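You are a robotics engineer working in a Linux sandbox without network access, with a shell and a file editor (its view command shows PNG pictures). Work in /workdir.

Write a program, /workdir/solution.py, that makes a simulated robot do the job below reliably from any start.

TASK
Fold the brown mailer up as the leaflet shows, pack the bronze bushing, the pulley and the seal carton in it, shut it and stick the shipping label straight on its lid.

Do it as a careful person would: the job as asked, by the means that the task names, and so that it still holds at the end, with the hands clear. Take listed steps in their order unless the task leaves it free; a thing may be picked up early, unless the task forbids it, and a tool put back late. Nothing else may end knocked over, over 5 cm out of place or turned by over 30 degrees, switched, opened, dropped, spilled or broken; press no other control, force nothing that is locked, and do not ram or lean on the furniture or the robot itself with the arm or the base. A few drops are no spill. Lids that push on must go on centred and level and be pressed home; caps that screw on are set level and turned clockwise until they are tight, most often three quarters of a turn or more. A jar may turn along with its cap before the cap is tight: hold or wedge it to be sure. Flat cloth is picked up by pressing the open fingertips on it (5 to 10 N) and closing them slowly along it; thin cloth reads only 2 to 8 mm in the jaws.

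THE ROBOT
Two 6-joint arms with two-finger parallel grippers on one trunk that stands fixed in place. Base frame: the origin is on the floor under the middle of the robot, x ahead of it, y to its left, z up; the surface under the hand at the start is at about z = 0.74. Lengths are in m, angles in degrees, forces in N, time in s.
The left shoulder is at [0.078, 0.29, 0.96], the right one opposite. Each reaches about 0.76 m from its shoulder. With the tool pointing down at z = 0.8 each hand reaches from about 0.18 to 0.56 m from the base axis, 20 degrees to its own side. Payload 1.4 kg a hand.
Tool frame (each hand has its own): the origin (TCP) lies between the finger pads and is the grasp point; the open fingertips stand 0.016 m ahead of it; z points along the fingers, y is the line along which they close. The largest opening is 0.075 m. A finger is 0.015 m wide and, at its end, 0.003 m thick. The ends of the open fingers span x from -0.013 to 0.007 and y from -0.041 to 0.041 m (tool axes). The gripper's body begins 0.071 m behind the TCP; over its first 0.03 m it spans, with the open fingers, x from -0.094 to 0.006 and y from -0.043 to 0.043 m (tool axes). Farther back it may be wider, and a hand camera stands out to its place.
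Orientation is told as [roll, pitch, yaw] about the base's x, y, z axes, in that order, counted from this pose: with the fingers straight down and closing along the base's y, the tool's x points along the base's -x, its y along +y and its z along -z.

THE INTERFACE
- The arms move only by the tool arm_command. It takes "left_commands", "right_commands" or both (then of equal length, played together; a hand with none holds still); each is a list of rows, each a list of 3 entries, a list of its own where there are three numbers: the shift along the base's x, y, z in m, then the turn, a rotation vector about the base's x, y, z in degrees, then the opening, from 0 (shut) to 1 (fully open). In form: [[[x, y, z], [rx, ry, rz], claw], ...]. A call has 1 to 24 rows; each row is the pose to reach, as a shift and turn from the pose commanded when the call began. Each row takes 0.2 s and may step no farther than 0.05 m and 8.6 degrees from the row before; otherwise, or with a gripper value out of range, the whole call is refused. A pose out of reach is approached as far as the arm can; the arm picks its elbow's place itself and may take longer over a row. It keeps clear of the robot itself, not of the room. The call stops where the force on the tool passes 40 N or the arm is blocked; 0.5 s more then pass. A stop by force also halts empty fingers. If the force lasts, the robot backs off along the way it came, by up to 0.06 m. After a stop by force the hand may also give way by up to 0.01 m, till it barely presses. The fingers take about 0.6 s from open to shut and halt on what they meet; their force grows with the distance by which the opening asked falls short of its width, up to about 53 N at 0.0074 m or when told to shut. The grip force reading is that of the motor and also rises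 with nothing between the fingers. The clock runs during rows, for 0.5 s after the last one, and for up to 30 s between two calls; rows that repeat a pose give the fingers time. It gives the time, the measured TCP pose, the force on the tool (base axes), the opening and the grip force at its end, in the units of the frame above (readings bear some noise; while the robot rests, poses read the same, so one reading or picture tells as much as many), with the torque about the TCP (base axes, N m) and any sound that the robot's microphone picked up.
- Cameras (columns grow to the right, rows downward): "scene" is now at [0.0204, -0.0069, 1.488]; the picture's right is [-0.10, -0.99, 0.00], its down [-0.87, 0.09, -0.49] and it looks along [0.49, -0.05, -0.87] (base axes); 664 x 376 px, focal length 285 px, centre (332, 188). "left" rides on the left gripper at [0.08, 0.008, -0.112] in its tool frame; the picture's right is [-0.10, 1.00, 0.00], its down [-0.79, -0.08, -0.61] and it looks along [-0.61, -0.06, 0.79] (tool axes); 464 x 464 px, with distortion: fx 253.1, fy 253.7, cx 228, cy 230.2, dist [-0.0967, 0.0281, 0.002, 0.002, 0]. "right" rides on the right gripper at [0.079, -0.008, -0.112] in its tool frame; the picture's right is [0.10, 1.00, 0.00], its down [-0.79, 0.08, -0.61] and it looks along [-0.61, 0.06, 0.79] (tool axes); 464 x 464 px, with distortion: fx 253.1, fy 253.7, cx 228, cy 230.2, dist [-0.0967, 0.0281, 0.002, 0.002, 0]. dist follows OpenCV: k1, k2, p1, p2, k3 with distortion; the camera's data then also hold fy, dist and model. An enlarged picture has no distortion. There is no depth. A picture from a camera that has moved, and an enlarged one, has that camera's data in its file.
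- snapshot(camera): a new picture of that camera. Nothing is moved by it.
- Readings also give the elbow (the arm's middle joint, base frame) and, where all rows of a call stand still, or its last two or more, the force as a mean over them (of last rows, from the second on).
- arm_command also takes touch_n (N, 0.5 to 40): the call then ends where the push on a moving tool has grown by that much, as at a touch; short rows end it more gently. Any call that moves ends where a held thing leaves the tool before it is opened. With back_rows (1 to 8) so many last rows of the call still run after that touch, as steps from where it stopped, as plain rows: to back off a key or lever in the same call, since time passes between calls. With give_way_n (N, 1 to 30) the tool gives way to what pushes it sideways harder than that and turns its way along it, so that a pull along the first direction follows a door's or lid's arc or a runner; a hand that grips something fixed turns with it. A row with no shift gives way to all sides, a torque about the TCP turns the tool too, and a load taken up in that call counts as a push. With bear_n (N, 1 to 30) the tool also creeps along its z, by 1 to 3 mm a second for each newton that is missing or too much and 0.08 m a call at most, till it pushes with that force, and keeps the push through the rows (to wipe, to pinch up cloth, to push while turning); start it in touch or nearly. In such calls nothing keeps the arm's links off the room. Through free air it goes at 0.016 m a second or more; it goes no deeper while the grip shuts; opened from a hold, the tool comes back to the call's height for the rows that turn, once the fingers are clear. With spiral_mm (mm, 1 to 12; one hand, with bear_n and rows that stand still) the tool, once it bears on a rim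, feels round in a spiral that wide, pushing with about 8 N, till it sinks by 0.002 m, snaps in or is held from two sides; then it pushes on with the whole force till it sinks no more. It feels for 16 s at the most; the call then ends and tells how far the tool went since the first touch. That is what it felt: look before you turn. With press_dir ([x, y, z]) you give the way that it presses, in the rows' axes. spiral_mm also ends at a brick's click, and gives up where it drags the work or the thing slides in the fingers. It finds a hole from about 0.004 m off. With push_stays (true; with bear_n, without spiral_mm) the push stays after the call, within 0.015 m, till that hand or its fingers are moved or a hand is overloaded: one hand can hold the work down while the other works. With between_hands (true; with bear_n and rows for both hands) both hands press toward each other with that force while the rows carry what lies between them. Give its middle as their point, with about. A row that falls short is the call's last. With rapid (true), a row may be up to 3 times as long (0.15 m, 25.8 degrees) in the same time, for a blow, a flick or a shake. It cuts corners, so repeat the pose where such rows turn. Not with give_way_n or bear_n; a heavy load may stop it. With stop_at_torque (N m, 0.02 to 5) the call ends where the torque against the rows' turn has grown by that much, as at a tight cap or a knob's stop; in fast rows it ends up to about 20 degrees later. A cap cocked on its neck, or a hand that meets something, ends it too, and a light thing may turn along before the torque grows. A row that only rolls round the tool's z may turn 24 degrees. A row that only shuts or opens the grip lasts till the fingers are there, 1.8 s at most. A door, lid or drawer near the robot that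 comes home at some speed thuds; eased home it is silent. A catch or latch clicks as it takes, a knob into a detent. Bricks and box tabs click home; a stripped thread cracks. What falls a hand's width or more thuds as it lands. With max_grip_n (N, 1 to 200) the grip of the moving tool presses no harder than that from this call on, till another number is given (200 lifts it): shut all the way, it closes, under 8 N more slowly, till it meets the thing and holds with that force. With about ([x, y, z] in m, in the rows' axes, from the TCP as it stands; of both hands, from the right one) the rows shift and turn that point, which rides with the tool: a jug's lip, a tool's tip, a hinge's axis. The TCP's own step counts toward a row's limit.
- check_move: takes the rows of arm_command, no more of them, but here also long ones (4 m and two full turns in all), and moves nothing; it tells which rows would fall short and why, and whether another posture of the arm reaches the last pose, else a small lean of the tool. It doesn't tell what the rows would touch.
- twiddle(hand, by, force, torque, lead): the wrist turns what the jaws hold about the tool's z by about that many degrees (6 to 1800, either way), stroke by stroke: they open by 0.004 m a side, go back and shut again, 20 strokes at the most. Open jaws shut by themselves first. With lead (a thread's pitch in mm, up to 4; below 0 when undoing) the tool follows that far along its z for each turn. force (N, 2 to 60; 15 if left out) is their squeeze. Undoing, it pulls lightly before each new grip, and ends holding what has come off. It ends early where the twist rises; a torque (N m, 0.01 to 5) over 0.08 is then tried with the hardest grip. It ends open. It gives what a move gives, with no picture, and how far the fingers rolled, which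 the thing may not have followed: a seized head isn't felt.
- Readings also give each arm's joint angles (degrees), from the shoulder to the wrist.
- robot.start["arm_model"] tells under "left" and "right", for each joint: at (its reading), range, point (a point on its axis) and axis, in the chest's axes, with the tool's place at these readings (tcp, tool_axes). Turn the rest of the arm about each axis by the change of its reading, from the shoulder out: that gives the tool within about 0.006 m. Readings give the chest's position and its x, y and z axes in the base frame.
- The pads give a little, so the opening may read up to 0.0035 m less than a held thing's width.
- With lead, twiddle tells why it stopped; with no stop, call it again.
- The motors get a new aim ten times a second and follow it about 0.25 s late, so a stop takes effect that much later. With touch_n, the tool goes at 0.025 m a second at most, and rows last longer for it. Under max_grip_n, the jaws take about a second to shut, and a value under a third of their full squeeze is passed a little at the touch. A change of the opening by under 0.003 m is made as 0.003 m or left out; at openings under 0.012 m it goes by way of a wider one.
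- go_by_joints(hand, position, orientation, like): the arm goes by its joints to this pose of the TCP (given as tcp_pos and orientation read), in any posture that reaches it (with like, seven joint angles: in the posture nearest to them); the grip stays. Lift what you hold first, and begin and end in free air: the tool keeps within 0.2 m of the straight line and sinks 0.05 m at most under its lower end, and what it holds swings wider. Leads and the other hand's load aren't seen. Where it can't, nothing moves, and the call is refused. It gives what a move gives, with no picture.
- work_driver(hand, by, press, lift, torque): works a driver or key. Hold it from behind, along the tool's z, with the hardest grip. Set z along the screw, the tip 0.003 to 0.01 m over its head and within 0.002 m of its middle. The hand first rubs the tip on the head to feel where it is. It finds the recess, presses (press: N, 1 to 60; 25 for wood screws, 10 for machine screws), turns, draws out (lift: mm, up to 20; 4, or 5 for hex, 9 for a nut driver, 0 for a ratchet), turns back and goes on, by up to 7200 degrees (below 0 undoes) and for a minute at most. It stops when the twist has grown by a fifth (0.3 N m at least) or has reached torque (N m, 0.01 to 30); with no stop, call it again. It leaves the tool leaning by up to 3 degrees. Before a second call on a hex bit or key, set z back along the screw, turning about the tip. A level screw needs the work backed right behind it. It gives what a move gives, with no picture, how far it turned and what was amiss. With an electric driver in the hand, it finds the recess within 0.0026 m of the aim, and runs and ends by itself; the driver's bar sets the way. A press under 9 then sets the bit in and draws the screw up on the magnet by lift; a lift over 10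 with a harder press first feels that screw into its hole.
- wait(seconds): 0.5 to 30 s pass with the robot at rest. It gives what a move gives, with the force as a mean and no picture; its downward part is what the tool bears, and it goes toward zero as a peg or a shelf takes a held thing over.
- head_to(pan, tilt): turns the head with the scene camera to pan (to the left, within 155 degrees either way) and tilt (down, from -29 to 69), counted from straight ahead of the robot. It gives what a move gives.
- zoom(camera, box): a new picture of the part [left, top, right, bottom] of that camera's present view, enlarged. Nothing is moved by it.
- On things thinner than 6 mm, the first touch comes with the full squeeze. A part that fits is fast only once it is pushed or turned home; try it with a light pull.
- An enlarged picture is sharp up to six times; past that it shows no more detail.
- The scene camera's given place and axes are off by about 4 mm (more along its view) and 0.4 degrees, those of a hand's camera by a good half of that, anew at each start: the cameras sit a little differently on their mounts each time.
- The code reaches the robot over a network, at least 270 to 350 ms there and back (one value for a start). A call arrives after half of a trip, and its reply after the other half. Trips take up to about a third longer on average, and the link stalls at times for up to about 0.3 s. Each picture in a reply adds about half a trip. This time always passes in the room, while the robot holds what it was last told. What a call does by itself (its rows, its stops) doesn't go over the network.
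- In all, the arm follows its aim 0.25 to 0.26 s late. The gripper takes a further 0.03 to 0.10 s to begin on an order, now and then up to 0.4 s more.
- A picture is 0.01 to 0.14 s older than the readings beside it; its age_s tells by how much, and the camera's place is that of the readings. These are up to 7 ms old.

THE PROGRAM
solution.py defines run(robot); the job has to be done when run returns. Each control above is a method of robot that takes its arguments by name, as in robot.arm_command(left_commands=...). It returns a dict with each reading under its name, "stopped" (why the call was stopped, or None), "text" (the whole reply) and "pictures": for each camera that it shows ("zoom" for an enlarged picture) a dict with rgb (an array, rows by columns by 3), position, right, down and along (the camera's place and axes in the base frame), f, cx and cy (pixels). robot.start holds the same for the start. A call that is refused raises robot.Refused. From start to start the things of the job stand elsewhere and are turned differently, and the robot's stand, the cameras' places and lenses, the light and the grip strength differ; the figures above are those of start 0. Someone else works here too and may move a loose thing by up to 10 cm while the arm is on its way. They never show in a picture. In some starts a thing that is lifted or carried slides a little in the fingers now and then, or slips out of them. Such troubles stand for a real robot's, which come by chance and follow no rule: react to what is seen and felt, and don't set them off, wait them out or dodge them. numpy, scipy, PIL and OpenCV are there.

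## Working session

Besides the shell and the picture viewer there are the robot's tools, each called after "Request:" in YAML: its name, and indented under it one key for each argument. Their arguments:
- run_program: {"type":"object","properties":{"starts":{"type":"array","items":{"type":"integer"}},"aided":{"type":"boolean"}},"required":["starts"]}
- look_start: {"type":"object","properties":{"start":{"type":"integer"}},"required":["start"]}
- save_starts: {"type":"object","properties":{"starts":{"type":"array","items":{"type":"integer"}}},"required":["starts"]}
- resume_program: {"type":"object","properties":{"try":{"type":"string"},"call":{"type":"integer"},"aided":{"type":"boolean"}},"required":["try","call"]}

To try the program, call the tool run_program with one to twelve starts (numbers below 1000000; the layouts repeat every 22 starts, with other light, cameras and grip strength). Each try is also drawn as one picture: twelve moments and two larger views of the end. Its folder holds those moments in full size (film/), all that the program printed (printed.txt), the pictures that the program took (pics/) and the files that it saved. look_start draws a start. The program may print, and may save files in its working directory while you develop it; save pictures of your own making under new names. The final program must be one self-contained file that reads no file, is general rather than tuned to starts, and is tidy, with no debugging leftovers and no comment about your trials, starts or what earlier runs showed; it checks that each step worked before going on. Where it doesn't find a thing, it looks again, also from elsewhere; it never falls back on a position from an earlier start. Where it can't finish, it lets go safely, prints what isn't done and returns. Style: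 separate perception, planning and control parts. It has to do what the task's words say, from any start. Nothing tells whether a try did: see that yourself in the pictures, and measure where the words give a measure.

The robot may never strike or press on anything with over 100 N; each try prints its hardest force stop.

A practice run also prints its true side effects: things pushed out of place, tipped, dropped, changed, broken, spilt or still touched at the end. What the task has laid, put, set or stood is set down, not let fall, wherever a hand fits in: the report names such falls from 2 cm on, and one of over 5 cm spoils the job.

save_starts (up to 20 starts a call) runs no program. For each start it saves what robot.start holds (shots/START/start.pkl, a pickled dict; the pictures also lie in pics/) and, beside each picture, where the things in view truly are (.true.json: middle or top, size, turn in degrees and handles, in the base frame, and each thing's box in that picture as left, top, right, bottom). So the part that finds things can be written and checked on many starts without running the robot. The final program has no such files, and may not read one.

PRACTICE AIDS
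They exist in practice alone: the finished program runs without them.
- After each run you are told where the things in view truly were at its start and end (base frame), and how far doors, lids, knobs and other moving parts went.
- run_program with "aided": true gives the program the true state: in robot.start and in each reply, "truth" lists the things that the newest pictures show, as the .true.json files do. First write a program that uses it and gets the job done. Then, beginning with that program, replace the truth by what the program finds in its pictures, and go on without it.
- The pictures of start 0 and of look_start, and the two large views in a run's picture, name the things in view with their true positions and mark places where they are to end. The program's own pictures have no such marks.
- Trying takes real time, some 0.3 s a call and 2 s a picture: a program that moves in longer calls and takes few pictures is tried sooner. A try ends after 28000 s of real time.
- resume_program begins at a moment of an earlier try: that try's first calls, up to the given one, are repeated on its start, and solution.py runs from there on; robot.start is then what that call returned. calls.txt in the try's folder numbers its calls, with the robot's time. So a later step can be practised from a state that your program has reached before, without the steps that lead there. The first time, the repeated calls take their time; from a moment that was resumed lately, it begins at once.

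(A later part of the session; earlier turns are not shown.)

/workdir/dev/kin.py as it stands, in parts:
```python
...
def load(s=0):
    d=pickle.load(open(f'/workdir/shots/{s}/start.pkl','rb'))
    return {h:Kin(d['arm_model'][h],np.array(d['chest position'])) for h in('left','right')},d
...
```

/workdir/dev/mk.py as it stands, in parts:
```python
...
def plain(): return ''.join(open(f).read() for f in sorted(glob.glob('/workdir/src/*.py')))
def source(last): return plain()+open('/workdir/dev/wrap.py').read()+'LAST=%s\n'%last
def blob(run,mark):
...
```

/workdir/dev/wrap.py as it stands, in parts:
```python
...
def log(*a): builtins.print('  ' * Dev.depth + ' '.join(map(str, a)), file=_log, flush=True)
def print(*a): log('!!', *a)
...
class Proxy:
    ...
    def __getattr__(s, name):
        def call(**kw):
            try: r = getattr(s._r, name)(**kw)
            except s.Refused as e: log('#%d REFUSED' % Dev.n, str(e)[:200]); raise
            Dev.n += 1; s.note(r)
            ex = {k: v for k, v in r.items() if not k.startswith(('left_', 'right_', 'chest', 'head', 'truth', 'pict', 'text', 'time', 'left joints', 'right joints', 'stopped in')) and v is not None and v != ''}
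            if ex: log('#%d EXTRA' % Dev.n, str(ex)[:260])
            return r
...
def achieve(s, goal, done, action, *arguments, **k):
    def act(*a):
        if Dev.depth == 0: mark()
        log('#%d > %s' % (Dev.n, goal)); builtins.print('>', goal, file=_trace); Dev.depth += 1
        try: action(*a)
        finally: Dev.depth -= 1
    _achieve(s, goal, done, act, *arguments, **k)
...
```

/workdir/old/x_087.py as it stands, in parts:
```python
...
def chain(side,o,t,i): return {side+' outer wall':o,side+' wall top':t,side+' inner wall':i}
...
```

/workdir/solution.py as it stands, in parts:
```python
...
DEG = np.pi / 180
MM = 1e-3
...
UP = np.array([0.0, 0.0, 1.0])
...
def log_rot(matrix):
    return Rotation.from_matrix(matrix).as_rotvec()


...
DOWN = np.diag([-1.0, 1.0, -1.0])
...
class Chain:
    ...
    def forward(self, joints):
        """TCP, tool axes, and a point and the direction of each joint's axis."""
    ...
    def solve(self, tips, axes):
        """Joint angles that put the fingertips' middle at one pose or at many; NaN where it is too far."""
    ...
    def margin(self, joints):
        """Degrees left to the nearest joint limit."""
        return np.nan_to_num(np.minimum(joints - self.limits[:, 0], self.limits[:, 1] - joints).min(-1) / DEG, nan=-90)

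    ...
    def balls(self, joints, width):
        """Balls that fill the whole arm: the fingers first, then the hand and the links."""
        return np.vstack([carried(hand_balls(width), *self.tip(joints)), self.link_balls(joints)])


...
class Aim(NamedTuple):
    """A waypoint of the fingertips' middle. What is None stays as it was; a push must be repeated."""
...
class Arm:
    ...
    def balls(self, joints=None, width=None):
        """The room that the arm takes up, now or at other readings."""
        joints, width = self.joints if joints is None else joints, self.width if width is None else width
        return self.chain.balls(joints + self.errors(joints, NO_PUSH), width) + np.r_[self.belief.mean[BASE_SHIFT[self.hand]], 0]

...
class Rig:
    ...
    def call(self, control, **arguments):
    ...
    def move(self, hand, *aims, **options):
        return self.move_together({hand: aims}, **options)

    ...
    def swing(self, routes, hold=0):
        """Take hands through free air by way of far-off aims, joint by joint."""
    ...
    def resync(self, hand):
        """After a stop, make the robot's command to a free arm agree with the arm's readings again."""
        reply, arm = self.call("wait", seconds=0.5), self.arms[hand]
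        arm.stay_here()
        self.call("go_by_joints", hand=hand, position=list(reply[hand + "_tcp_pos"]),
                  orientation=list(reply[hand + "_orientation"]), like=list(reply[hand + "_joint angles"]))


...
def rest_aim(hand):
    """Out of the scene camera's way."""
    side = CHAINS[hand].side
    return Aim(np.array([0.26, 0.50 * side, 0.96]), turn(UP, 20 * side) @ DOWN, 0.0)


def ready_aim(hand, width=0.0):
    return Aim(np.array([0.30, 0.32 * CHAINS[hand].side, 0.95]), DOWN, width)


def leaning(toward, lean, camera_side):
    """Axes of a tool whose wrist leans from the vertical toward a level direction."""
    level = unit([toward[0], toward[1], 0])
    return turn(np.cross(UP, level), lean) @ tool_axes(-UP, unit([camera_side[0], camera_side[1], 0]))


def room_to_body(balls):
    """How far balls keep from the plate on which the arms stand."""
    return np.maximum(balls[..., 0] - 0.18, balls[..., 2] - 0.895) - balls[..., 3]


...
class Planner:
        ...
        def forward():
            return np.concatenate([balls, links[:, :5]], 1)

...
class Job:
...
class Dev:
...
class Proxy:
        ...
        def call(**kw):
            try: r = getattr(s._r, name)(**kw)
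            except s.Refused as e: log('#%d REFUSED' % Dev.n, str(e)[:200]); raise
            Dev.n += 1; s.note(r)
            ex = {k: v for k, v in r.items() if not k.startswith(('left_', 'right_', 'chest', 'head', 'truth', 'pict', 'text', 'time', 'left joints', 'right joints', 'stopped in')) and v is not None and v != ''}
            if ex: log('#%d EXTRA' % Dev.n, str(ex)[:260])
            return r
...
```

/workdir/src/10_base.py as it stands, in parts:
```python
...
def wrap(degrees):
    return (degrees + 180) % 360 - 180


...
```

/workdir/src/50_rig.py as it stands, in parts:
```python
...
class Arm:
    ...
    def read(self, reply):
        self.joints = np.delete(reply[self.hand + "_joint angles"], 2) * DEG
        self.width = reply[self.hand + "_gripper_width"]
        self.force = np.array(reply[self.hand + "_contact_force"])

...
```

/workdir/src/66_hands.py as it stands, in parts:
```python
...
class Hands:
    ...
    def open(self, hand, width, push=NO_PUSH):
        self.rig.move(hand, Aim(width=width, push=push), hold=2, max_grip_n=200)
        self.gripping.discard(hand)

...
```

```bash
cd /workdir && for s in 5 8; do echo "=== $s"; tail -n +8 runs/088_start$s/log.txt | grep -v "glance.*d([-0-9]*,[-0-9]*,-*[01]) *$\|spot \|hand \|carry" | cut -c1-190 | head -75; done
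```

```text
=== 5
#48 == laying out the blank (92 s)
#48 > setting the seal carton aside
#65 look p26 1s (353,160,-91) d(9,2,-1)  
#65 > dragging the blank
#81 look p32 1s (378,49,-61) d(9,1,0)  
#81 == folding the front and back walls (161 s)
#81 > the tuck flap
  pinch left [-30. 214.] z [0.34, 0.0, -0.94] tilt 52 cost 3.0
#94 look p34 1s (361,50,-60) d(8,2,0) tf=23 
#94 > the front wall
  pinch left [-40. -52.] z [0.17, 0.0, -0.98] tilt 52 cost 2.5
#106 look p36 1s (362,48,-59) d(9,2,-0) fw=24 
#106 > the back wall
  #106 > dragging the blank
  #117 look p39 1s (384,49,-60) d(9,2,-0)  
#149 look p42 2s (385,50,-60) d(9,1,-0) bw=91 lbe=-34 l=-21 tf=18 ERR bw+8 lbe-6 l-17 rbe-39 tf+11
#149 > the front wall
#179 look p45 1s (386,49,-60) d(9,1,0) fw=97 lfe=-45 rbe=-36 rfe=-45 ERR bw+7 lbe-6 l-15 tf+10
#179 == folding the ears (489 s)
#179 > the left back ear
  #179 > shifting the mailer
    plan left z [0.0, 0.0, -1.0] x [-1.0, -0.0, 0.0] cost 0.0
  #193 look p47 1s (376,133,-90) d(9,2,-0) fw=90 ERR bw+5 l-13 tf+9
  #193 > easing the back wall
  #210 look p50 1s (376,133,-90) d(9,2,-0) bw=79 ERR l-7 tf+5
#229 look p53 1s (376,133,-90) d(9,2,0) lbe=96 
#229 > the left front ear
  #229 > easing the front wall
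  #244 look p56 1s (376,134,-90) d(9,1,-0) fw=81 
#266 look p59 1s (376,133,-90) d(9,2,0) lfe=98 
#266 > the right back ear
#284 look p62 1s (376,133,-90) d(9,2,0) bw=70 rbe=96 
#284 > the right front ear
#308 look p65 1s (376,133,-90) d(9,2,0) fw=78 rfe=97 
#308 == rolling the side walls (805 s)
#308 > the right side wall
  #308 > righting the back wall
  #324 look p68 1s (376,133,-90) d(9,2,0) bw=88 
  #324 > righting the front wall
  #342 look p71 1s (350,116,-95) d(9,2,-0) lbe=77 tf=24 ERR lbe+19
  #342 > righting the front wall
  #358 look p74 1s (350,116,-95) d(9,2,-0) bw=85 fw=90 ERR lbe+20
  #358 > the right inner wall
    pinch right [163. -28.] z [0.0, 0.17, -0.98] tilt 36 cost 7.8
  #383 look p76 1s (351,123,-96) d(9,2,0)  ERR lbe+20
  #383 > the right inner wall
    pinch right [163. -28.] z [0.0, 0.17, -0.98] tilt 36 cost 8.8
  #396 EXTRA {'stops so far': '1, the hardest at 40 N'}
  #397 EXTRA {'stops so far': '1, the hardest at 40 N'}
  #398 EXTRA {'stops so far': '1, the hardest at 40 N'}
  #399 EXTRA {'stops so far': '1, the hardest at 40 N'}
  #400 look p78 1s (354,139,-96) d(9,2,-0)  ERR lbe+19
  #400 > the right inner wall
    pinch left [163. -28.] z [0.0, 0.17, -0.98] tilt 36 cost 11.2
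    #401 EXTRA {'stops so far': '1, the hardest at 40 N'}
    #403 EXTRA {'stops so far': '1, the hardest at 40 N'}
    #404 EXTRA {'stops so far': '1, the hardest at 40 N'}
    #405 EXTRA {'stops so far': '1, the hardest at 40 N'}
    #406 EXTRA {'stops so far': '1, the hardest at 40 N'}
    #407 EXTRA {'stops so far': '1, the hardest at 40 N'}
    #408 EXTRA {'stops so far': '1, the hardest at 40 N'}
  #410 EXTRA {'stops so far': '1, the hardest at 40 N'}
  #413 EXTRA {'stops so far': '1, the hardest at 40 N'}
  #414 EXTRA {'stops so far': '1, the hardest at 40 N'}
  #415 EXTRA {'stops so far': '1, the hardest at 40 N'}
  #416 EXTRA {'stops so far': '1, the hardest at 40 N'}
  #417 EXTRA {'stops so far': '1, the hardest at 40 N'}
  #418 EXTRA {'stops so far': '1, the hardest at 40 N'}
  #419 look p80 1s (357,170,-103) d(9,2,-0) rbe=102 rfe=109 rI=14 ERR lbe+19 rbe-7 rfe-13
  #420 EXTRA {'stops so far': '1, the hardest at 40 N'}
  #422 EXTRA {'stops so far': '1, the hardest at 40 N'}
  #423 EXTRA {'stops so far': '1, the hardest at 40 N'}
  #425 EXTRA {'stops so far': '1, the hardest at 40 N'}
  #426 EXTRA {'stops so far': '1, the hardest at 40 N'}
  #427 EXTRA {'stops so far': '1, the hardest at 40 N'}
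=== 8
#51 == laying out the blank (101 s)
#51 > setting the pulley aside
#70 look p26 1s (400,42,-87) d(1,-3,0)  
#70 > setting the seal carton aside
!! Trouble with setting the seal carton aside: the seal carton is not square in the grip
#88 look p29 1s (400,42,-87) d(1,-3,0)  
#88 > setting the seal carton aside
#106 look p33 1s (400,42,-87) d(1,-3,0)  
#106 > setting the bronze bushing aside
!! Trouble with setting the bronze bushing aside: the bronze bushing is not square in the grip
#126 look p36 1s (400,42,-87) d(1,-3,0)  
#126 > setting the bronze bushing aside
#150 look p42 1s (400,42,-87) d(1,-3,0)  
#150 > dragging the blank
#163 look p46 1s (390,52,-62) d(2,-2,-0)  
#163 == folding the front and back walls (295 s)
#163 > the tuck flap
  pinch left [ -0. 214.] z [0.5, -0.0, -0.87] tilt 52 cost 4.3
#174 EXTRA {'stops so far': 1}
#175 EXTRA {'stops so far': 1}
#176 EXTRA {'stops so far': 1}
#177 EXTRA {'stops so far': 1}
#178 EXTRA {'stops so far': 1}
#179 EXTRA {'stops so far': 1}
#180 EXTRA {'stops so far': 1}
#181 EXTRA {'stops so far': 1}
#182 look p48 1s (390,54,-61) d(2,-2,-0) tf=23 
#182 > the front wall
  pinch left [ 40. -52.] z [0.34, -0.0, -0.94] tilt 52 cost 2.7
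  #183 EXTRA {'stops so far': 1}
  #185 EXTRA {'stops so far': 1}
  #186 EXTRA {'stops so far': 1}
  #187 EXTRA {'stops so far': 1}
  #188 EXTRA {'stops so far': 1}
  #189 EXTRA {'stops so far': 1}
  #190 EXTRA {'stops so far': 1}
  #191 EXTRA {'stops so far': 1}
  #192 EXTRA {'stops so far': 1}
  #193 EXTRA {'stops so far': 1}
#194 EXTRA {'stops so far': 1}
#195 look p50 1s (392,51,-60) d(1,-2,-0) fw=22 
#195 > the back wall
  #196 EXTRA {'stops so far': 1}
  #197 EXTRA {'stops so far': 1}
  #199 EXTRA {'stops so far': 1}
  #200 EXTRA {'stops so far': 1}
  #202 EXTRA {'stops so far': 1}
  #203 EXTRA {'stops so far': 1}
  #204 EXTRA {'stops so far': 1}
  #205 EXTRA {'stops so far': 1}
  #206 EXTRA {'stops so far': 1}
  #207 EXTRA {'stops so far': 1}
  #208 EXTRA {'stops so far': 1}
  #209 EXTRA {'stops so far': 1}
  #210 EXTRA {'stops so far': 1}
  #211 EXTRA {'stops so far': 1}
  #212 EXTRA {'stops so far': 1}
  #213 EXTRA {'stops so far': 1}
  #214 EXTRA {'stops so far': 1}
  #215 EXTRA {'stops so far': 1}
  #216 EXTRA {'stops so far': 1}
  #217 EXTRA {'stops so far': 1}
  #218 EXTRA {'stops so far': 1}
  #219 EXTRA {'stops so far': 1}
  #220 EXTRA {'stops so far': 1}
  #221 EXTRA {'stops so far': 1}
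  #222 EXTRA {'stops so far': 1}
  #223 EXTRA {'stops so far': 1}
#224 EXTRA {'stops so far': 1}
#225 EXTRA {'stops so far': 1}
#226 EXTRA {'stops so far': 1}
#227 look p53 2s (401,53,-62) d(2,-2,-0) bw=93 lbe=-35 l=-23 rbe=-39 ERR tf-6
#227 > the front wall
  #228 EXTRA {'stops so far': 1}
  #229 EXTRA {'stops so far': 1}
```

```bash
cd /workdir && python3 - <<'E'
p='dev/wrap.py'; s=open(p).read()
s=s.replace("'left joints', 'right joints', 'stopped in'))","'left joints', 'right joints', 'stopped in', 'stops so far'))")
s=s.replace("""        try: action(*a)
        finally""","""        try: action(*a)
        finally""")
open(p,'w').write(s)
E
cat > dev/lg.sh <<'E'
#!/bin/bash
# dev/lg.sh RUN START [FROM] [TO]: condensed log
cd /workdir; grep -v "stops so far': [^,]*}$\|stops so far': '[^']*'}$" runs/$1_start$2/log.txt | awk -v a=${3:-0} -v b=${4:-9999} '{ if (match($0,/#[0-9]+/)) n=substr($0,RSTART+1,RLENGTH-1)+0; if (n>=a && n<=b) print }' | grep -v "glance p[0-9]* [0-9]*s ([-0-9,]*) d([-0-9]*,[-0-9]*,-*[01]) *$\|spot .* q0\.[789]\|hand .* q0\.[789]\|carry lean\|plan left z .-*0.0, -*0.0" | cut -c1-${W:-200}
E
cat > dev/tr.sh <<'E'
#!/bin/bash
# dev/tr.sh RUN START FROM TO: trace
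cd /workdir; awk -F'#' -v a=$3 -v b=$4 '$2+0>=a && $2+0<=b' runs/$1_start$2/trace.txt | cut -c1-${W:-170}
E
chmod +x dev/*.sh; dev/lg.sh 088 5 420; echo; dev/lg.sh 088 8 227
```

```text
!! Trouble with the right side wall: stopped in row 6 (right hand): the force on the tool passed its limit at 58 N (the readings are from after the stop); the commanded pose is now the measured one
#454 look p83 2s (356,169,-103) d(9,2,-0) rbe=90 rfe=90 rI=101 rO=90 rT=78 ERR lbe+18 rbe+6 rfe+7 rI-66 rT-47
#454 > the right side wall
  #454 > shifting the mailer
    plan left z [0.34, -0.0, -0.94] x [-0.9, -0.0, -0.3] cost 0.0
  #467 look p85 1s (374,134,-90) d(10,2,0)  ERR lbe+17 rbe+6 rfe+7 rI-66 rT-47
!! Trouble with the right side wall: stopped in row 8 (right hand): the force on the tool passed its limit at 48 N (the readings are from after the stop); the commanded pose is now the measured one
#500 look p88 2s (373,132,-90) d(10,2,0) bw=89 rI=92 rT=87 ERR lbe+17 rbe+6 rfe+7 rI-58 rT-62
#500 > the right side wall
!! Trouble with the right side wall: stopped in row 10 (right hand): the force on the tool passed its limit at 40 N (the readings are from after the stop); the commanded pose is now the measured one
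#537 look p91 2s (373,130,-90) d(9,2,0)  ERR lbe+17 rbe+6 rfe+7 rI-57 rT-62
FAILED the right side wall did not come right
calls 537 real 1285 s

#227 look p53 2s (401,53,-62) d(2,-2,-0) bw=93 lbe=-35 l=-23 rbe=-39 ERR tf-6
#227 > the front wall
#258 look p56 1s (403,54,-61) d(1,-2,-1) fw=97 lfe=-45 rfe=-45 
#258 == folding the ears (590 s)
#258 > the left back ear
  #258 > shifting the mailer
  #270 look p58 1s (383,136,-90) d(2,-1,0) fw=90 
#293 look p61 1s (384,136,-90) d(2,-1,-0) bw=80 lbe=97 
#293 > the left front ear
  #293 > easing the front wall
  #309 look p64 1s (384,136,-90) d(2,-1,-0) fw=81 
#329 look p67 1s (384,136,-90) d(2,-1,-0) lfe=97 
#329 > the right back ear
#350 look p70 1s (384,136,-90) d(2,-1,-0) bw=70 rbe=96 
#350 > the right front ear
#371 look p73 1s (384,136,-90) d(2,-2,-0) rfe=97 
#371 == rolling the side walls (842 s)
#371 > the right side wall
  #371 > righting the back wall
  #389 look p76 1s (384,136,-90) d(2,-1,-0) bw=93 
  #389 > righting the front wall
  #407 look p79 1s (378,126,-92) d(2,-2,-1) fw=91 lfe=78 l=-27 tf=20 ERR lfe+20
  #407 > the right inner wall
    pinch right [163. -28.] z [-0.0, 0.34, -0.94] tilt 36 cost 6.2
  !! Trouble with the right inner wall: right hand out of reach, approached as far as the arm can: row 8 (row 8: the arm would meet the robot's body; short by 0.01 m and 2.0 degrees)
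  #419 EXTRA {'stopped': 'stopped in row 2 (right hand): the force on the tool passed its limit at 40 N (the readings are from after the stop); the commanded pose is now the measured one', 'right hand
  #424 look p81 1s (381,143,-93) d(2,-2,-1) bw=89 ERR lfe+21
  #424 > the right inner wall
    pinch right [163. -28.] z [0.0, 0.34, -0.94] tilt 36 cost 6.7
  !! Trouble with the right inner wall: right hand out of reach, approached as far as the arm can: row 8 (row 8: the arm would meet the robot's body; short by 0.014 m and 2.0 degrees)
  #439 look p83 1s (376,135,-95) d(2,-2,-0)  ERR lfe+21
  #439 > the right inner wall
    pinch left [163. -28.] z [0.0, 0.17, -0.98] tilt 36 cost 7.3
  #451 look p85 1s (375,142,-95) d(1,-2,-1) rI=13 ERR lfe+22
!! Trouble with the right side wall: stopped in row 8 (right hand): the force on the tool passed its limit at 46 N (the readings are from after the stop); the commanded pose is now the measured one
#487 look p88 2s (375,141,-95) d(2,-1,-0) rbe=89 rfe=89 rI=94 rO=90 rT=86 ERR lfe+22 rbe+7 rfe+7 rI-59 rT-62
#487 > the right side wall
  #487 > shifting the mailer
    plan left z [0.34, 0.0, -0.94] x [-0.9, 0.0, -0.3] cost 0.0
  #498 look p90 1s (380,139,-90) d(2,-2,-0)  ERR lfe+20 rbe+7 rfe+7 rI-59 rT-62
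#534 look p93 2s (380,138,-90) d(2,-1,-0) rI=86 rT=93 ERR lfe+20 rbe+6 rfe+7 rI-51 rT-72
#534 > the right side wall
#569 look p96 2s (381,138,-90) d(2,-2,-0)  ERR lfe+20 rbe+6 rfe+7 rI-51 rT-72
FAILED the right side wall did not come right
calls 569 real 1298 s
```

```bash
cd /workdir && dev/tr.sh 088 5 325 342; echo; dev/tr.sh 088 8 390 407; echo; python3 - <<'E'
import json,glob
for s in range(0,22,2):
    f=glob.glob('shots/%d/pics/*scene*.true.json'%s)[0]; d=json.load(open(f)); d=d if isinstance(d,list) else d.get('things',d)
    print(s,[(t['name'][:6],[round(v*1e3) for v in t['size']]) for t in d if t['name'] in('seal carton','pulley','bronze bushing')])
E
```

```text
#325 l [-78 -15 67] lag[3 4 3] F[1 1 1] w0  
#327 l [-55 -9 13] lag[1 -6 -1] F[0 1 2] w0 (360,119,-97) lbe=75 l=-23
#328 l [-55 -10 7] lag[1 -5 -2] F[-1 0 18] w0 (357,117,-97) fw=80 lbe=66 lfe=100
#330 r [31 -101 82] lag[2 4 3] F[4 -1 0] w0  
#331 r [36 -79 45] lag[-3 1 2] F[0 -0 2] w0  
#332 r [36 -76 35] lag[-4 2 5] F[2 -1 1] w0  
#333 r [33 -73 37] lag[-1 -2 4] F[3 -0 1] w0  
#334 r [33 -72 35] lag[-1 -2 6] F[1 -1 1] w0  
#335 r [31 -72 34] lag[1 -3 7] F[2 -0 1] w0  
#336 r [32 -59 38] lag[-0 5 7] F[3 -3 1] w0  
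#337 r [30 -74 37] lag[2 -1 4] F[-1 0 1] w0  
#338 r [31 -102 92] lag[3 0 2] F[0 -0 -2] w0  
#339 l [-92 -3 70] lag[1 -1 1] F[-1 1 -2] w0 (350,116,-95) bw=86 lbe=77 lfe=97
#340 r [626 -24 220] lag[2 1 1] F[1 2 1] w0  tf=24
#341 l [-367 -153 218] lag[4 -2 2] F[-1 -0 -1] w0  

#390 l [-79 -20 69] lag[2 5 1] F[-0 -0 1] w0  
#392 l [-55 -9 15] lag[0 -5 -2] F[-1 1 3] w0 (379,125,-93) lfe=84 l=-26
#393 l [-56 -12 7] lag[1 -2 -2] F[-1 -1 20] w0 (379,125,-92) lfe=78
#396 r [47 -86 87] lag[0 2 3] F[-0 -1 2] w0 (379,125,-93) 
#397 r [38 -83 46] lag[-2 4 3] F[3 -2 1] w0  
#398 r [32 -80 42] lag[1 2 0] F[3 -2 1] w0  
#399 r [33 -78 41] lag[1 0 1] F[3 -1 1] w0  
#400 r [33 -59 43] lag[0 1 1] F[5 -3 1] w0  fw=91 lfe=76
#401 r [37 -80 37] lag[-4 2 5] F[-2 0 -1] w0  
#402 r [51 -85 96] lag[-1 -1 3] F[-2 0 -1] w0  
#403 l [-87 -15 69] lag[-0 1 2] F[1 0 -1] w0 (378,126,-92) 
#405 r [627 -90 219] lag[2 -0 2] F[1 0 -2] w0  
#406 l [-371 -139 219] lag[1 1 1] F[1 1 -1] w0  

0 [('bronze', [39, 39, 18]), ('pulley', [42, 42, 17]), ('seal c', [50, 40, 17])]
2 [('bronze', [39, 39, 18]), ('pulley', [42, 42, 17]), ('seal c', [50, 40, 17])]
4 [('bronze', [39, 39, 18]), ('pulley', [42, 42, 17]), ('seal c', [50, 40, 17])]
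6 [('bronze', [39, 39, 18]), ('pulley', [42, 42, 17]), ('seal c', [50, 40, 17])]
8 [('bronze', [39, 39, 18]), ('pulley', [42, 42, 17]), ('seal c', [50, 40, 17])]
10 [('bronze', [39, 39, 18]), ('pulley', [42, 42, 17]), ('seal c', [50, 40, 17])]
12 [('bronze', [39, 39, 18]), ('pulley', [42, 42, 17]), ('seal c', [50, 40, 17])]
14 [('bronze', [39, 39, 18]), ('pulley', [42, 42, 17]), ('seal c', [50, 40, 17])]
16 [('bronze', [39, 39, 18]), ('pulley', [42, 42, 17]), ('seal c', [50, 40, 17])]
18 [('bronze', [39, 39, 18]), ('pulley', [42, 42, 17]), ('seal c', [50, 40, 17])]
20 [('bronze', [39, 39, 18]), ('pulley', [42, 42, 17]), ('seal c', [50, 40, 17])]
```

```bash
cd /workdir && dev/tr.sh 088 8 408 420; echo; dev/tr.sh 088 8 452 480; echo;  dev/tr.sh 088 8 108 120
```

```text
#408 r [196 -47 44] lag[-2 3 1] F[0 -0 1] w74  
#410 r [194 -30 6] lag[-0 2 1] F[-1 -0 2] w74  
#411 r [194 -29 6] lag[0 1 1] F[-1 -1 1] w74  
#412 r [198 -33 1] lag[0 0 0] F[-4 -1 26] w74  
#413 r [198 -33 1] lag[0 0 0] F[-3 -2 25] w74  
#414 r [198 -33 1] lag[0 0 0] F[-4 -3 26] w74  
#415 l [-370 -138 221] lag[1 1 -1] F[1 -1 -2] w0  
#418 r [198 -34 1] lag[0 0 0] F[-2 -1 25] w74  
#419 r [207 -30 5] lag[0 0 0] F[0 -0 2] w14 (381,140,-93) bw=89
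#420 r [196 -36 47] lag[2 3 4] F[0 1 -2] w0 (381,143,-93) 

#453 l [-67 10 70] lag[1 2 1] F[0 1 2] w0  
#455 l [-44 13 11] lag[-1 1 1] F[-1 -0 1] w0  
#456 l [-46 15 7] lag[1 -0 -2] F[-1 -2 26] w0  
#458 r [268 -24 42] lag[-0 6 1] F[0 -0 2] w0  
#459 r [250 -24 18] lag[-3 3 1] F[1 -1 1] w0  
#460 r [239 -25 3] lag[-3 3 2] F[1 -1 2] w0  
#461 r [236 -22 5] lag[0 -0 -0] F[-0 -2 1] w0  
#462 r [223 -20 6] lag[-3 -2 -0] F[3 -3 3] w0  
#463 r [183 -22 65] lag[-2 1 2] F[2 -0 -2] w0  rI=36 rO=16 rT=13
#464 r [119 -21 94] lag[1 1 -1] F[4 -2 0] w0  rI=26 rO=67 rT=7
#465 r [90 -17 82] lag[-8 -0 1] F[6 -2 2] w0  rI=21 rO=91
#466 r [106 -17 83] lag[-6 -5 -0] F[-2 3 3] w36  rI=26 rT=17
#467 r [104 -18 81] lag[-9 -4 -5] F[7 -3 7] w36  rI=28 rT=22
#468 r [84 -19 61] lag[4 -6 5] F[4 -1 4] w33  rT=89
#469 r [86 -20 58] lag[10 -7 6] F[-4 3 2] w36  rbe=91 rfe=92 rO=88 rT=94
#470 r [83 -17 47] lag[5 -5 -3] F[3 -2 3] w39  rI=36 rT=98
#471 r [79 -17 26] lag[6 -5 -8] F[-1 1 4] w32  rI=53
#472 r [82 -16 17] lag[5 -6 -9] F[-1 0 3] w24  rfe=90 rI=75 rT=89
#473 r [89 -17 17] lag[-2 -5 -9] F[-2 2 4] w9  rI=110 rO=90 rT=70
#474 r [92 -18 24] lag[-3 1 4] F[-0 0 -2] w20  
#475 r [90 -17 26] lag[-2 0 3] F[-2 -0 0] w9  
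#476 r [90 -18 6] lag[0 0 0] F[1 -1 3] w9  rI=92 rT=88
#477 r [94 -19 7] lag[-4 1 -1] F[1 -1 2] w24  
#478 r [96 -34 76] lag[-3 1 5] F[0 -0 -2] w24 (375,141,-95) rI=94 rT=86
#479 l [-72 6 74] lag[2 5 2] F[0 0 -2] w0  
#480 r [653 -56 216] lag[-4 3 4] F[2 2 1] w0  

#109 l [-216 94 79] lag[-0 0 3] F[-0 -4 -0] w75  
#111 l [-217 93 27] lag[-2 3 2] F[1 -1 1] w75  
#112 l [-217 96 14] lag[-2 -0 0] F[0 -1 2] w75  
#113 l [-218 96 13] lag[-1 0 1] F[1 0 1] w75  
#114 l [-220 96 13] lag[1 0 1] F[1 -1 1] w75  
#115 l [-220 95 0] lag[1 1 -1] F[1 -2 7] w75  
#116 l [-220 97 1] lag[1 -0 -2] F[-0 0 4] w0  
#117 l [-218 101 1] lag[-1 -5 -2] F[0 -0 4] w15  
#118 l [-219 99 74] lag[1 1 2] F[-0 -0 -2] w15  
#120 l [-468 -116 219] lag[1 -0 1] F[-2 2 1] w0  
```

```bash
cd /workdir && dev/tr.sh 088 5 359 382; echo; dev/tr.sh 088 5 402 416; echo; dev/tr.sh 088 5 84 92; grep -n "pinch" old/x_087.py old/exps/e2[0-9].py | cut -c1-260
```

```text
#359 r [193 -39 48] lag[0 3 -0] F[1 0 2] w75  
#361 r [192 -28 7] lag[2 0 -0] F[-0 -0 2] w75  
#362 r [196 -30 7] lag[-2 2 0] F[0 1 -0] w75  
#363 r [196 -29 6] lag[-2 1 1] F[-0 -1 2] w75  
#364 r [194 -27 6] lag[0 -1 1] F[1 0 2] w75  
#365 r [194 -26 3] lag[0 -2 -3] F[-2 -2 27] w74  
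#366 r [199 -26 2] lag[-5 -2 -1] F[1 -0 27] w62 (349,112,-95) 
#367 r [199 -28 1] lag[0 0 0] F[3 -1 26] w62  
#368 r [205 -28 1] lag[-6 0 0] F[5 -1 28] w75  
#369 r [206 -29 1] lag[0 0 0] F[6 -1 26] w75 (350,112,-95) 
#370 r [205 -29 1] lag[0 0 0] F[6 -1 26] w75  
#371 l [-372 -133 221] lag[-0 1 -1] F[0 -0 -1] w0  
#374 r [205 -28 3] lag[0 0 0] F[3 1 24] w75  
#375 r [208 -29 3] lag[0 0 0] F[0 0 23] w0 (352,125,-95) bw=84
#376 r [208 -29 3] lag[0 0 0] F[1 1 24] w0  
#377 r [208 -29 3] lag[0 0 0] F[2 1 24] w0  
#378 r [208 -29 3] lag[0 0 0] F[1 1 25] w0  
#379 r [208 -29 3] lag[0 0 0] F[2 1 24] w0  
#380 r [652 -79 187] lag[-29 35 34] F[0 0 -1] w0 (351,123,-96) 

#403 l [195 -34 8] lag[-0 6 -1] F[-3 -3 2] w74  
#404 l [195 -33 8] lag[-1 5 -1] F[-3 -4 2] w74  
#405 l [195 -32 8] lag[-1 5 -1] F[-2 -5 4] w74  
#406 l [195 -31 8] lag[-1 3 -1] F[-3 -7 4] w74  
#407 l [195 -35 6] lag[-0 7 -5] F[-3 -1 30] w74  
#408 l [196 -34 7] lag[-1 6 -6] F[-1 -0 29] w67 (354,135,-96) 
#409 l [183 -34 21] lag[0 0 0] F[1 -2 23] w61 (354,136,-96) rI=38
#410 l [188 -34 25] lag[-4 0 -4] F[3 -2 24] w74  rbe=102 rfe=109 rI=14
#411 l [188 -34 25] lag[0 0 0] F[2 -2 24] w74  
#412 l [188 -34 25] lag[0 0 0] F[3 -1 24] w74  
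#413 l [-419 -195 166] lag[74 51 55] F[3 -2 -1] w0 (357,170,-103) 
#416 r [647 -30 220] lag[1 -0 1] F[-1 -2 -0] w0  

#84 l [-35 242 11] lag[5 1 -4] F[-5 -6 2] w72  
#85 l [-34 242 10] lag[4 1 -3] F[-6 -7 3] w72  
#86 l [-34 242 10] lag[4 1 -4] F[-5 -5 3] w72  
#87 l [-19 246 12] lag[-11 -3 -5] F[-1 -0 2] w72  
#88 l [-23 248 7] lag[-7 -5 -6] F[-3 -4 26] w72  
#89 l [-21 247 7] lag[-9 -4 -6] F[-2 -1 28] w56 (384,52,-61) 
#90 l [-17 235 26] lag[-13 -3 -1] F[1 3 21] w53  tf=54
#91 l [-18 240 34] lag[-12 -8 -9] F[-0 3 23] w73  tf=23
#92 l [-26 245 81] lag[-4 -5 -6] F[-3 -2 2] w75 (361,50,-60) 
old/x_087.py:12:def pinch_lift(job, hand, hinge, out, length, cam, tilt=42, pitch=0, grip=12, force=22, gap=7, inward=0):
old/x_087.py:21:    rig.move(hand, Aim(width=0.02, push=down), hold=6, max_grip_n=grip); w = rig.arms[hand].width; place = place + o * (w0 - w) / 2; show(hand, 'pinched')
old/x_087.py:184:def plan_pinch(job, crease, spots, out, length, tilts, hands=HANDS, force=22):
old/x_087.py:197:def pinch_auto(job, crease, spots, out, length, tilts=(36,44,52), hands=HANDS, force=22, **k):
old/x_087.py:198:    c,h,t,(s,cam,p)=plan_pinch(job,crease,spots,out,length,tilts,hands,force)[0]; log('pinch',c,h,t,s,cam,p)
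old/x_087.py:199:    pinch_lift(job,h,s,out,length,cam*np.cross([*out,0],UP)[:2],tilt=t,pitch=p,force=force,**k); job.belief.expect_fold(crease,4,0.5*(t-6)); return h
old/exps/e21.py:3:    pinch_auto(job,'left inner wall',[(-163,-28),(-163,28)],(-1,0),62.6); home(job); relook(job,0.003); mark('pinched')
old/exps/e23.py:4:    pinch_auto(job,'right inner wall',[(163,-28),(163,28)],(1,0),62.6); home(job); relook(job,0.003); mark('pinched')
old/exps/e24.py:7:        pinch_auto(job,side+' inner wall',[(sx*163,-28),(sx*163,28)],(sx,0),62.6); home(job); relook(job,0.003); mark(side+'pinched')
```

```bash
cd /workdir && grep -h "bushing" runs/088_start8/log.txt | cut -c1-150; for s in 5 8 10 6; do echo "== $s"; awk '/^> setting/{print; p=1; next} /^>/{p=0} p' runs/088_start$s/trace.txt | awk '/^>/{print; next} /^#[0-9]+ l/{w=$NF; if (w!=pw) print; pw=w}' | cut -c1-90 | grep -v "w0 *$\|w75"; done; sed -n 1,40p src/40_things.py | grep -n "SHAPES" -A8 | head -30
```

```text
#50 spot bronze bushing p21 (484,260,-80) q0.97 true (482,263,749,91) tilt 0
#106 > setting the bronze bushing aside
  #107 spot bronze bushing p34 (484,260,-94) q0.96 true (482,263,749,91) tilt 0
  #110 hand bronze bushing p35 (486,264,-42) q0.67 true (482,263,749,91) tilt 0
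!! Trouble with setting the bronze bushing aside: the bronze bushing is not square in the grip
#126 > setting the bronze bushing aside
  #127 spot bronze bushing p37 (486,301,-46) q-0.86 true (558,217,749,91) tilt 0
  #129 spot bronze bushing p39 (559,214,-62) q0.96 true (558,217,749,91) tilt 0
  #132 hand bronze bushing p40 (563,218,-63) q0.73 true (558,217,749,91) tilt 0
  #149 spot bronze bushing p41 (404,594,-54) q0.94 true (400,595,749,142) tilt 0
== 5
> setting the seal carton aside
#55 l [-210 248 6] lag[1 -1 -5] F[1 -5 6] w50  
#56 l [-209 245 35] lag[-0 2 4] F[-1 -0 -2] w49  
#61 l [-399 -90 6] lag[-4 -6 -2] F[2 2 7] w74  
== 8
> setting the pulley aside
#59 l [-335 -52 1] lag[1 1 -2] F[0 -1 7] w43  
#66 l [-546 -103 1] lag[-1 1 1] F[0 -0 4] w68  
> setting the seal carton aside
#79 l [-299 53 -0] lag[-0 1 -1] F[-1 2 5] w46  
#80 l [-304 54 0] lag[5 0 -1] F[-2 0 4] w60  
> setting the seal carton aside
#95 l [-299 54 0] lag[1 0 -1] F[-1 2 4] w44  
#96 l [-298 53 34] lag[0 2 3] F[-0 -1 -1] w39  
#102 l [-499 -28 1] lag[1 -1 1] F[2 0 4] w64  
> setting the bronze bushing aside
#117 l [-218 101 1] lag[-1 -5 -2] F[0 -0 4] w15  
> setting the bronze bushing aside
#139 l [-169 168 0] lag[-1 2 -1] F[0 -2 4] w38  
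#146 l [-555 35 1] lag[0 -1 1] F[-0 -1 2] w63  
== 10
> setting the pulley aside
#60 l [-298 35 1] lag[1 1 -2] F[0 -1 5] w42  
#67 l [-458 -5 4] lag[2 -3 -2] F[-0 1 2] w67  
> setting the seal carton aside
#78 l [-198 131 1] lag[1 2 -2] F[-1 -1 6] w74  
#79 l [-198 132 1] lag[1 1 -2] F[-0 -2 5] w42  
#80 l [-197 132 35] lag[-0 1 2] F[0 1 -1] w39  
#89 l [-501 71 4] lag[1 -6 -2] F[1 1 4] w64  
== 6
> setting the pulley aside
#55 l [354 -21 4] lag[-3 -1 -1] F[-1 2 4] w42  
#63 l [455 318 7] lag[7 -4 -1] F[0 2 6] w67  
> setting the bronze bushing aside
#76 l [201 246 0] lag[-0 -1 -1] F[-2 -1 4] w38  
#85 l [476 237 3] lag[4 -8 -1] F[-1 2 5] w63  
> setting the seal carton aside
#98 l [211 147 0] lag[-1 -1 -1] F[0 -0 4] w45  
#99 l [213 153 1] lag[-3 -7 -2] F[1 3 6] w60  
> setting the seal carton aside
#115 l [212 155 -0] lag[-0 -2 -1] F[-0 1 5] w45  
#116 l [211 147 1] lag[1 6 -2] F[-0 -0 5] w60  
> setting the seal carton aside
#134 l [213 156 -0] lag[0 -1 -1] F[1 1 5] w46  
#135 l [211 151 0] lag[2 4 -1] F[-1 -0 4] w60  
13:SHAPES = {
14-    CARTON: block(50, 40, 17),
15-    PULLEY: rings((21, 0), (21, 17)),
16-    BUSHING: rings((19.5, 0), (19.5, 3), (15, 18)),
17-    LABEL: block(76, 70, 0),
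18-}
19-FEEDER_TOP = TABLE_Z + 0.075
20-FEEDER_MIDDLE = np.array([0.0, 0.048, 0.0])  # from the middle of the label that it offers
21-
```

```bash
cd /workdir && cat src/20_arm.py | sed -n 1,164p
```

```text
# ======================================================================================
# The arms: kinematics, errors of the readings, room taken up
# ======================================================================================

FINGERTIP = np.array([0.0, 0.0, 0.016])
JAW_SPAN = 0.075
HAND_CAMERA = np.array([0.08, 0.0, -0.112])
DOWN = np.diag([-1.0, 1.0, -1.0])
SERVO_STIFFNESS = np.array([80.0, 80.0, 80.0, 10.0, 10.0, 10.0])  # N m per radian
JOINT_FRICTION = np.array([0.12, 0.15, 0.2, 0.5, 0.45, 0.55]) * DEG  # lag of a moving joint
LOAD_FRICTION = np.array([0, 0.105, 0.1, 0.5, 0.9, 0]) * DEG  # more lag for each N m that it bears
WRIST_DELAY = np.array([0, 0, 0, 0.6, 0.6, 0.6])  # rows by which a joint trails the shoulder

UPPER_ARM, FOREARM, FOREARM_BEND, WRIST_LINK = 0.264, np.hypot(0.245, 0.06), np.arctan2(0.06, 0.245), 0.074
WRIST_CENTRE = np.array([-0.044, 0.0, -0.1824])  # from the fingertips, along the tool's axes


def fill_finger():
    """Balls (x, y, z, radius in mm, from the fingertip) that fill one finger."""
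    balls = []
    for depth, radius in ((1.5, 1.5), (5, 2.2), (10, 3), (17, 4), (26, 5.3), (37, 7.3), (51, 9.8), (68, 12.5)):
        back = np.interp(depth, [0, 9, 16, 36, 54, 64, 68], [-4, -10, -19, -37, -55, -75, -95])
        balls += [(x, radius, -depth, radius) for x in np.linspace(7 - radius, back + radius, 4 if depth < 60 else 5)]
    return np.array(balls)


FINGER_BALLS = MM * fill_finger()
BODY_BALLS = MM * np.array(
    [(x, y, -94, 14) for x in range(-83, 0, 19) for y in (-33, -11, 11, 33)]
    + [(-44, 0, z, 31) for z in (-116, -141, -166, -191)]
    + [(x, 0, -136, 10) for x in (0, 20, 40, 58)]
    + [(80, 0, -134, 20)]
)


FINGER_RODS = MM * np.array([[(6, 1, 0), (6, 20, -68)], [(0, 1, 0), (-70, 20, -68)], [(0, 0, -68), (-44, 0, -190)]])


def hand_rods(width):
    """Lines inside the fingers and the hand: their starts and their ends."""
    finger = FINGER_RODS[:2] + [0, width / 2, 0]
    return np.swapaxes(np.vstack([finger, finger * [1, -1, 1], FINGER_RODS[2:]]), 0, 1)


def hand_balls(width):
    finger = FINGER_BALLS + [0, width / 2, 0, 0]
    return np.vstack([finger, finger * [1, -1, 1, 1], BODY_BALLS])


def carried(balls, tips, axes):
    """Balls of the tool's frame at one pose or at many."""
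    centres = balls[:, :3] @ np.swapaxes(axes, -1, -2) + tips[..., None, :]
    return np.concatenate([centres, np.broadcast_to(balls[:, 3:], centres.shape[:-1] + (1,))], -1)


class Chain:
    """The six joints of one arm."""

    def __init__(self, hand):
        self.side = 1 if hand == "left" else -1
        y, mirror = 0.3 * self.side, -self.side
        self.base = np.array([0.06, y, TABLE_Z])
        self.zero = np.radians([0, 0, 90, 90, 90, 0])
        self.limits = np.radians([[-148, 173], [-88, 118], [20, 175], [-88, 88], [2, 178], [-118, 118]])
        self.points = np.array(
            [[0.06, y, 0.919], [0.08, y, 0.96], [0.08, y, 1.224], [0.325, y, 1.284], [0.3645, y, 1.21], [0.325, y, 1.1747]]
        )
        self.axes = np.array([[0, 0, mirror], [0, 1, 0], [0, 1, 0], [0, 1, 0], [-mirror, 0, 0], [0, 0, -mirror]], float)
        self.tcp = np.array([0.281, y, 1.0436])

    def forward(self, joints):
        """TCP, tool axes, and a point and the direction of each joint's axis."""
        rotation, shift, points, axes = np.eye(3), np.zeros(3), [], []
        for point, axis, angle in zip(self.points, self.axes, joints - self.zero):
            points.append(rotation @ point + shift)
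            axes.append(rotation @ axis)
            step = exp_rot(axis * angle)
            rotation, shift = rotation @ step, rotation @ (point - step @ point) + shift
        return rotation @ self.tcp + shift, rotation @ DOWN, np.array(points), np.array(axes)

    def tip(self, joints):
        tcp, rotation = self.forward(joints)[:2]
        return tcp + rotation @ FINGERTIP, rotation

    def solve(self, tips, axes):
        """Joint angles that put the fingertips' middle at one pose or at many; NaN where it is too far."""
        wrist = tips + axes @ WRIST_CENTRE - self.base
        heading = np.arctan2(wrist[..., 1], wrist[..., 0])
        rotation = axes @ DOWN
        c, s = np.cos(heading)[..., None], np.sin(heading)[..., None]
        ahead, left = c * rotation[..., 0, :] + s * rotation[..., 1, :], c * rotation[..., 1, :] - s * rotation[..., 0, :]
        pitch = np.arctan2(ahead[..., 2], rotation[..., 2, 2])
        out = np.hypot(wrist[..., 0], wrist[..., 1]) - 0.02 + WRIST_LINK * np.sin(pitch)
        up = wrist[..., 2] + TABLE_Z - 0.96 + WRIST_LINK * np.cos(pitch)
        cosine = (out ** 2 + up ** 2 - UPPER_ARM ** 2 - FOREARM ** 2) / (2 * UPPER_ARM * FOREARM)
        bend = np.arccos(np.where(np.abs(cosine) < 1, cosine, np.nan))
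        shoulder = np.arctan2(out, up) - np.arctan2(FOREARM * np.sin(bend), UPPER_ARM + FOREARM * np.cos(bend))
        elbow = bend + FOREARM_BEND
        return np.stack([
            -self.side * heading, shoulder, elbow, pitch - shoulder - elbow + np.pi,
            np.pi / 2 - self.side * np.arcsin(np.clip(left[..., 2], -1, 1)), self.side * np.arctan2(left[..., 0], left[..., 1]),
        ], -1)

    def margin(self, joints):
        """Degrees left to the nearest joint limit."""
        return np.nan_to_num(np.minimum(joints - self.limits[:, 0], self.limits[:, 1] - joints).min(-1) / DEG, nan=-90)

    def weight_torques(self, joints):
        tcp, rotation, points, axes = self.forward(joints)
        centres = [points[1:3].mean(0), points[2:4].mean(0), points[4], points[5], tcp - rotation @ [0.04, 0, 0.09]]
        masses = np.array([1.3, 1.0, 0.45, 0.35, 0.7])
        torques = np.zeros(6)
        for j in range(1, 6):
            lever = masses[j - 1:] @ (np.array(centres[j - 1:]) - points[j])
            torques[j] = 9.81 * (axes[j][1] * lever[0] - axes[j][0] * lever[1])
        return torques

    def tip_slopes(self, joints):
        """The fingertips' shift for each joint's turn, one row a joint."""
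        tcp, rotation, points, axes = self.forward(joints)
        return np.cross(axes, tcp + rotation @ FINGERTIP - points)

    def push_torques(self, joints, force):
        return self.tip_slopes(joints) @ force

    def friction(self, joints):
        return JOINT_FRICTION + LOAD_FRICTION * np.abs(self.weight_torques(joints))

    def link_balls(self, joints):
        """Balls (x, y, z, radius) that fill the links, for one posture or for many."""
        heading = -self.side * joints[..., :1]

        def along(angle):
            return np.concatenate([np.sin(angle) * np.cos(heading), np.sin(angle) * np.sin(heading), np.cos(angle)], -1)

        pitch = joints[..., 1:4].sum(-1, keepdims=True) - np.pi
        shoulder = self.base + 0.22 * UP + 0.02 * along(0 * pitch + np.pi / 2)
        elbow = shoulder + UPPER_ARM * along(joints[..., 1:2])
        wrist = elbow + FOREARM * along(joints[..., 1:2] + joints[..., 2:3] - FOREARM_BEND)
        centre = wrist - WRIST_LINK * along(pitch)
        motor = centre + 0.04 * along(pitch + np.pi / 2)
        links = ((motor, centre, 0.04, 2), (wrist, motor, 0.042, 3), (elbow, wrist, 0.045, 7), (shoulder, elbow, 0.045, 5))
        return np.concatenate([
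            np.concatenate([np.linspace(a, b, count, axis=-2), np.full(a.shape[:-1] + (count, 1), radius)], -1)
            for a, b, radius, count in links
        ], -2)

    def balls(self, joints, width):
        """Balls that fill the whole arm: the fingers first, then the hand and the links."""
        return np.vstack([carried(hand_balls(width), *self.tip(joints)), self.link_balls(joints)])


CHAINS = {hand: Chain(hand) for hand in HANDS}


def gaps(balls, others):
    """How far each ball is from the nearest of some others."""
    flat = balls.reshape(-1, 4)
    return ((cdist(flat[:, :3], others[:, :3]) - others[:, 3]).min(1) - flat[:, 3]).reshape(balls.shape[:-1])


def gap_between(balls, others):
    return gaps(balls, others).min()
```

```bash
cd /workdir && cat > dev/x_body.py <<'E'
def run(robot):
    job = Dev.job = Job(Proxy(robot)); rig = job.rig; out = []
    rig.swing({'left': [rest_aim('left')], 'right': [ready_aim('right')]}, hold=3); rig.resync('right')
    arm = rig.arms['right']; rnd = np.random.default_rng(robot.start['left_tcp_pos'][0].__hash__() % 1000); here = arm.chain.forward(arm.joints)[:2]
    while len(out) < 200:
        axes = leaning((-1, rnd.uniform(-1.5, 1.5)), rnd.uniform(0, 65), rnd.normal(size=2)); tip = np.array([0.42, rnd.uniform(-0.25, 0.22), rnd.uniform(0.66, 0.84)])
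        tips = [tip - [x, 0, 0] for x in np.arange(0, 0.26, 0.015)]; qs = [arm.chain.solve(t, axes) for t in tips]
        ok = np.array([arm.chain.margin(q) > 3 for q in qs])
        if not ok[0]: continue
        n = int(np.argmin(ok)) if not ok.all() else len(ok); qs = qs[:n]
        if room_to_body(arm.chain.balls(qs[-1], 0.0)[:-12]).min() > -0.02 or room_to_body(arm.chain.balls(qs[0], 0.0)[:-12]).min() < 0.01: continue
        rows = []
        for q in qs:
            p, R = arm.chain.forward(q)[:2]; rows.append([(p - here[0]).tolist(), (log_rot(R @ here[1].T) / DEG).tolist(), 0.0])
        out.append((np.array(qs), robot.check_move(right_commands=rows)['text']))
    pickle.dump(out, open('body.pkl', 'wb'))
    # command against force reading
    rec = []
    def note(tag):
        r = rig.call('wait', seconds=1.0); rec.append((tag, arm.joints, arm.row.command, r['right_contact_force'], r['right_ft_torque']))
    rig.swing({'right': [Aim(np.array([0.36, -0.2, 0.78]), DOWN, 0.0)]}, hold=2); note('free')
    for f in (3, 10, 20):
        rig.move('right', Aim(np.array([0.36, -0.2, 0.74])), Aim(push=-f * UP), step=4 * MM, hold=2); note('push')
    rig.move('right', Aim(), Aim(np.array([0.36, -0.2, 0.80])), hold=2); note('free')
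    r = robot.arm_command(right_commands=[[[-0.03 * k, 0.02 * k, 0], [0, 0, 0], 0] for k in range(1, 11)] + [[[-0.3 + 0.03 * k, 0.2, 0], [0, 0, 0], 0] for k in range(1, 8)]); log(r['text'][:1500])
    pickle.dump(rec, open('cmd.pkl', 'wb'))
E
python3 - <<'E'
import sys; sys.path.insert(0,'/workdir/dev'); import mk
open('/workdir/solution.py','w').write(mk.source(0)+open('/workdir/dev/x_body.py').read())
E
```

```text
(no output)
```

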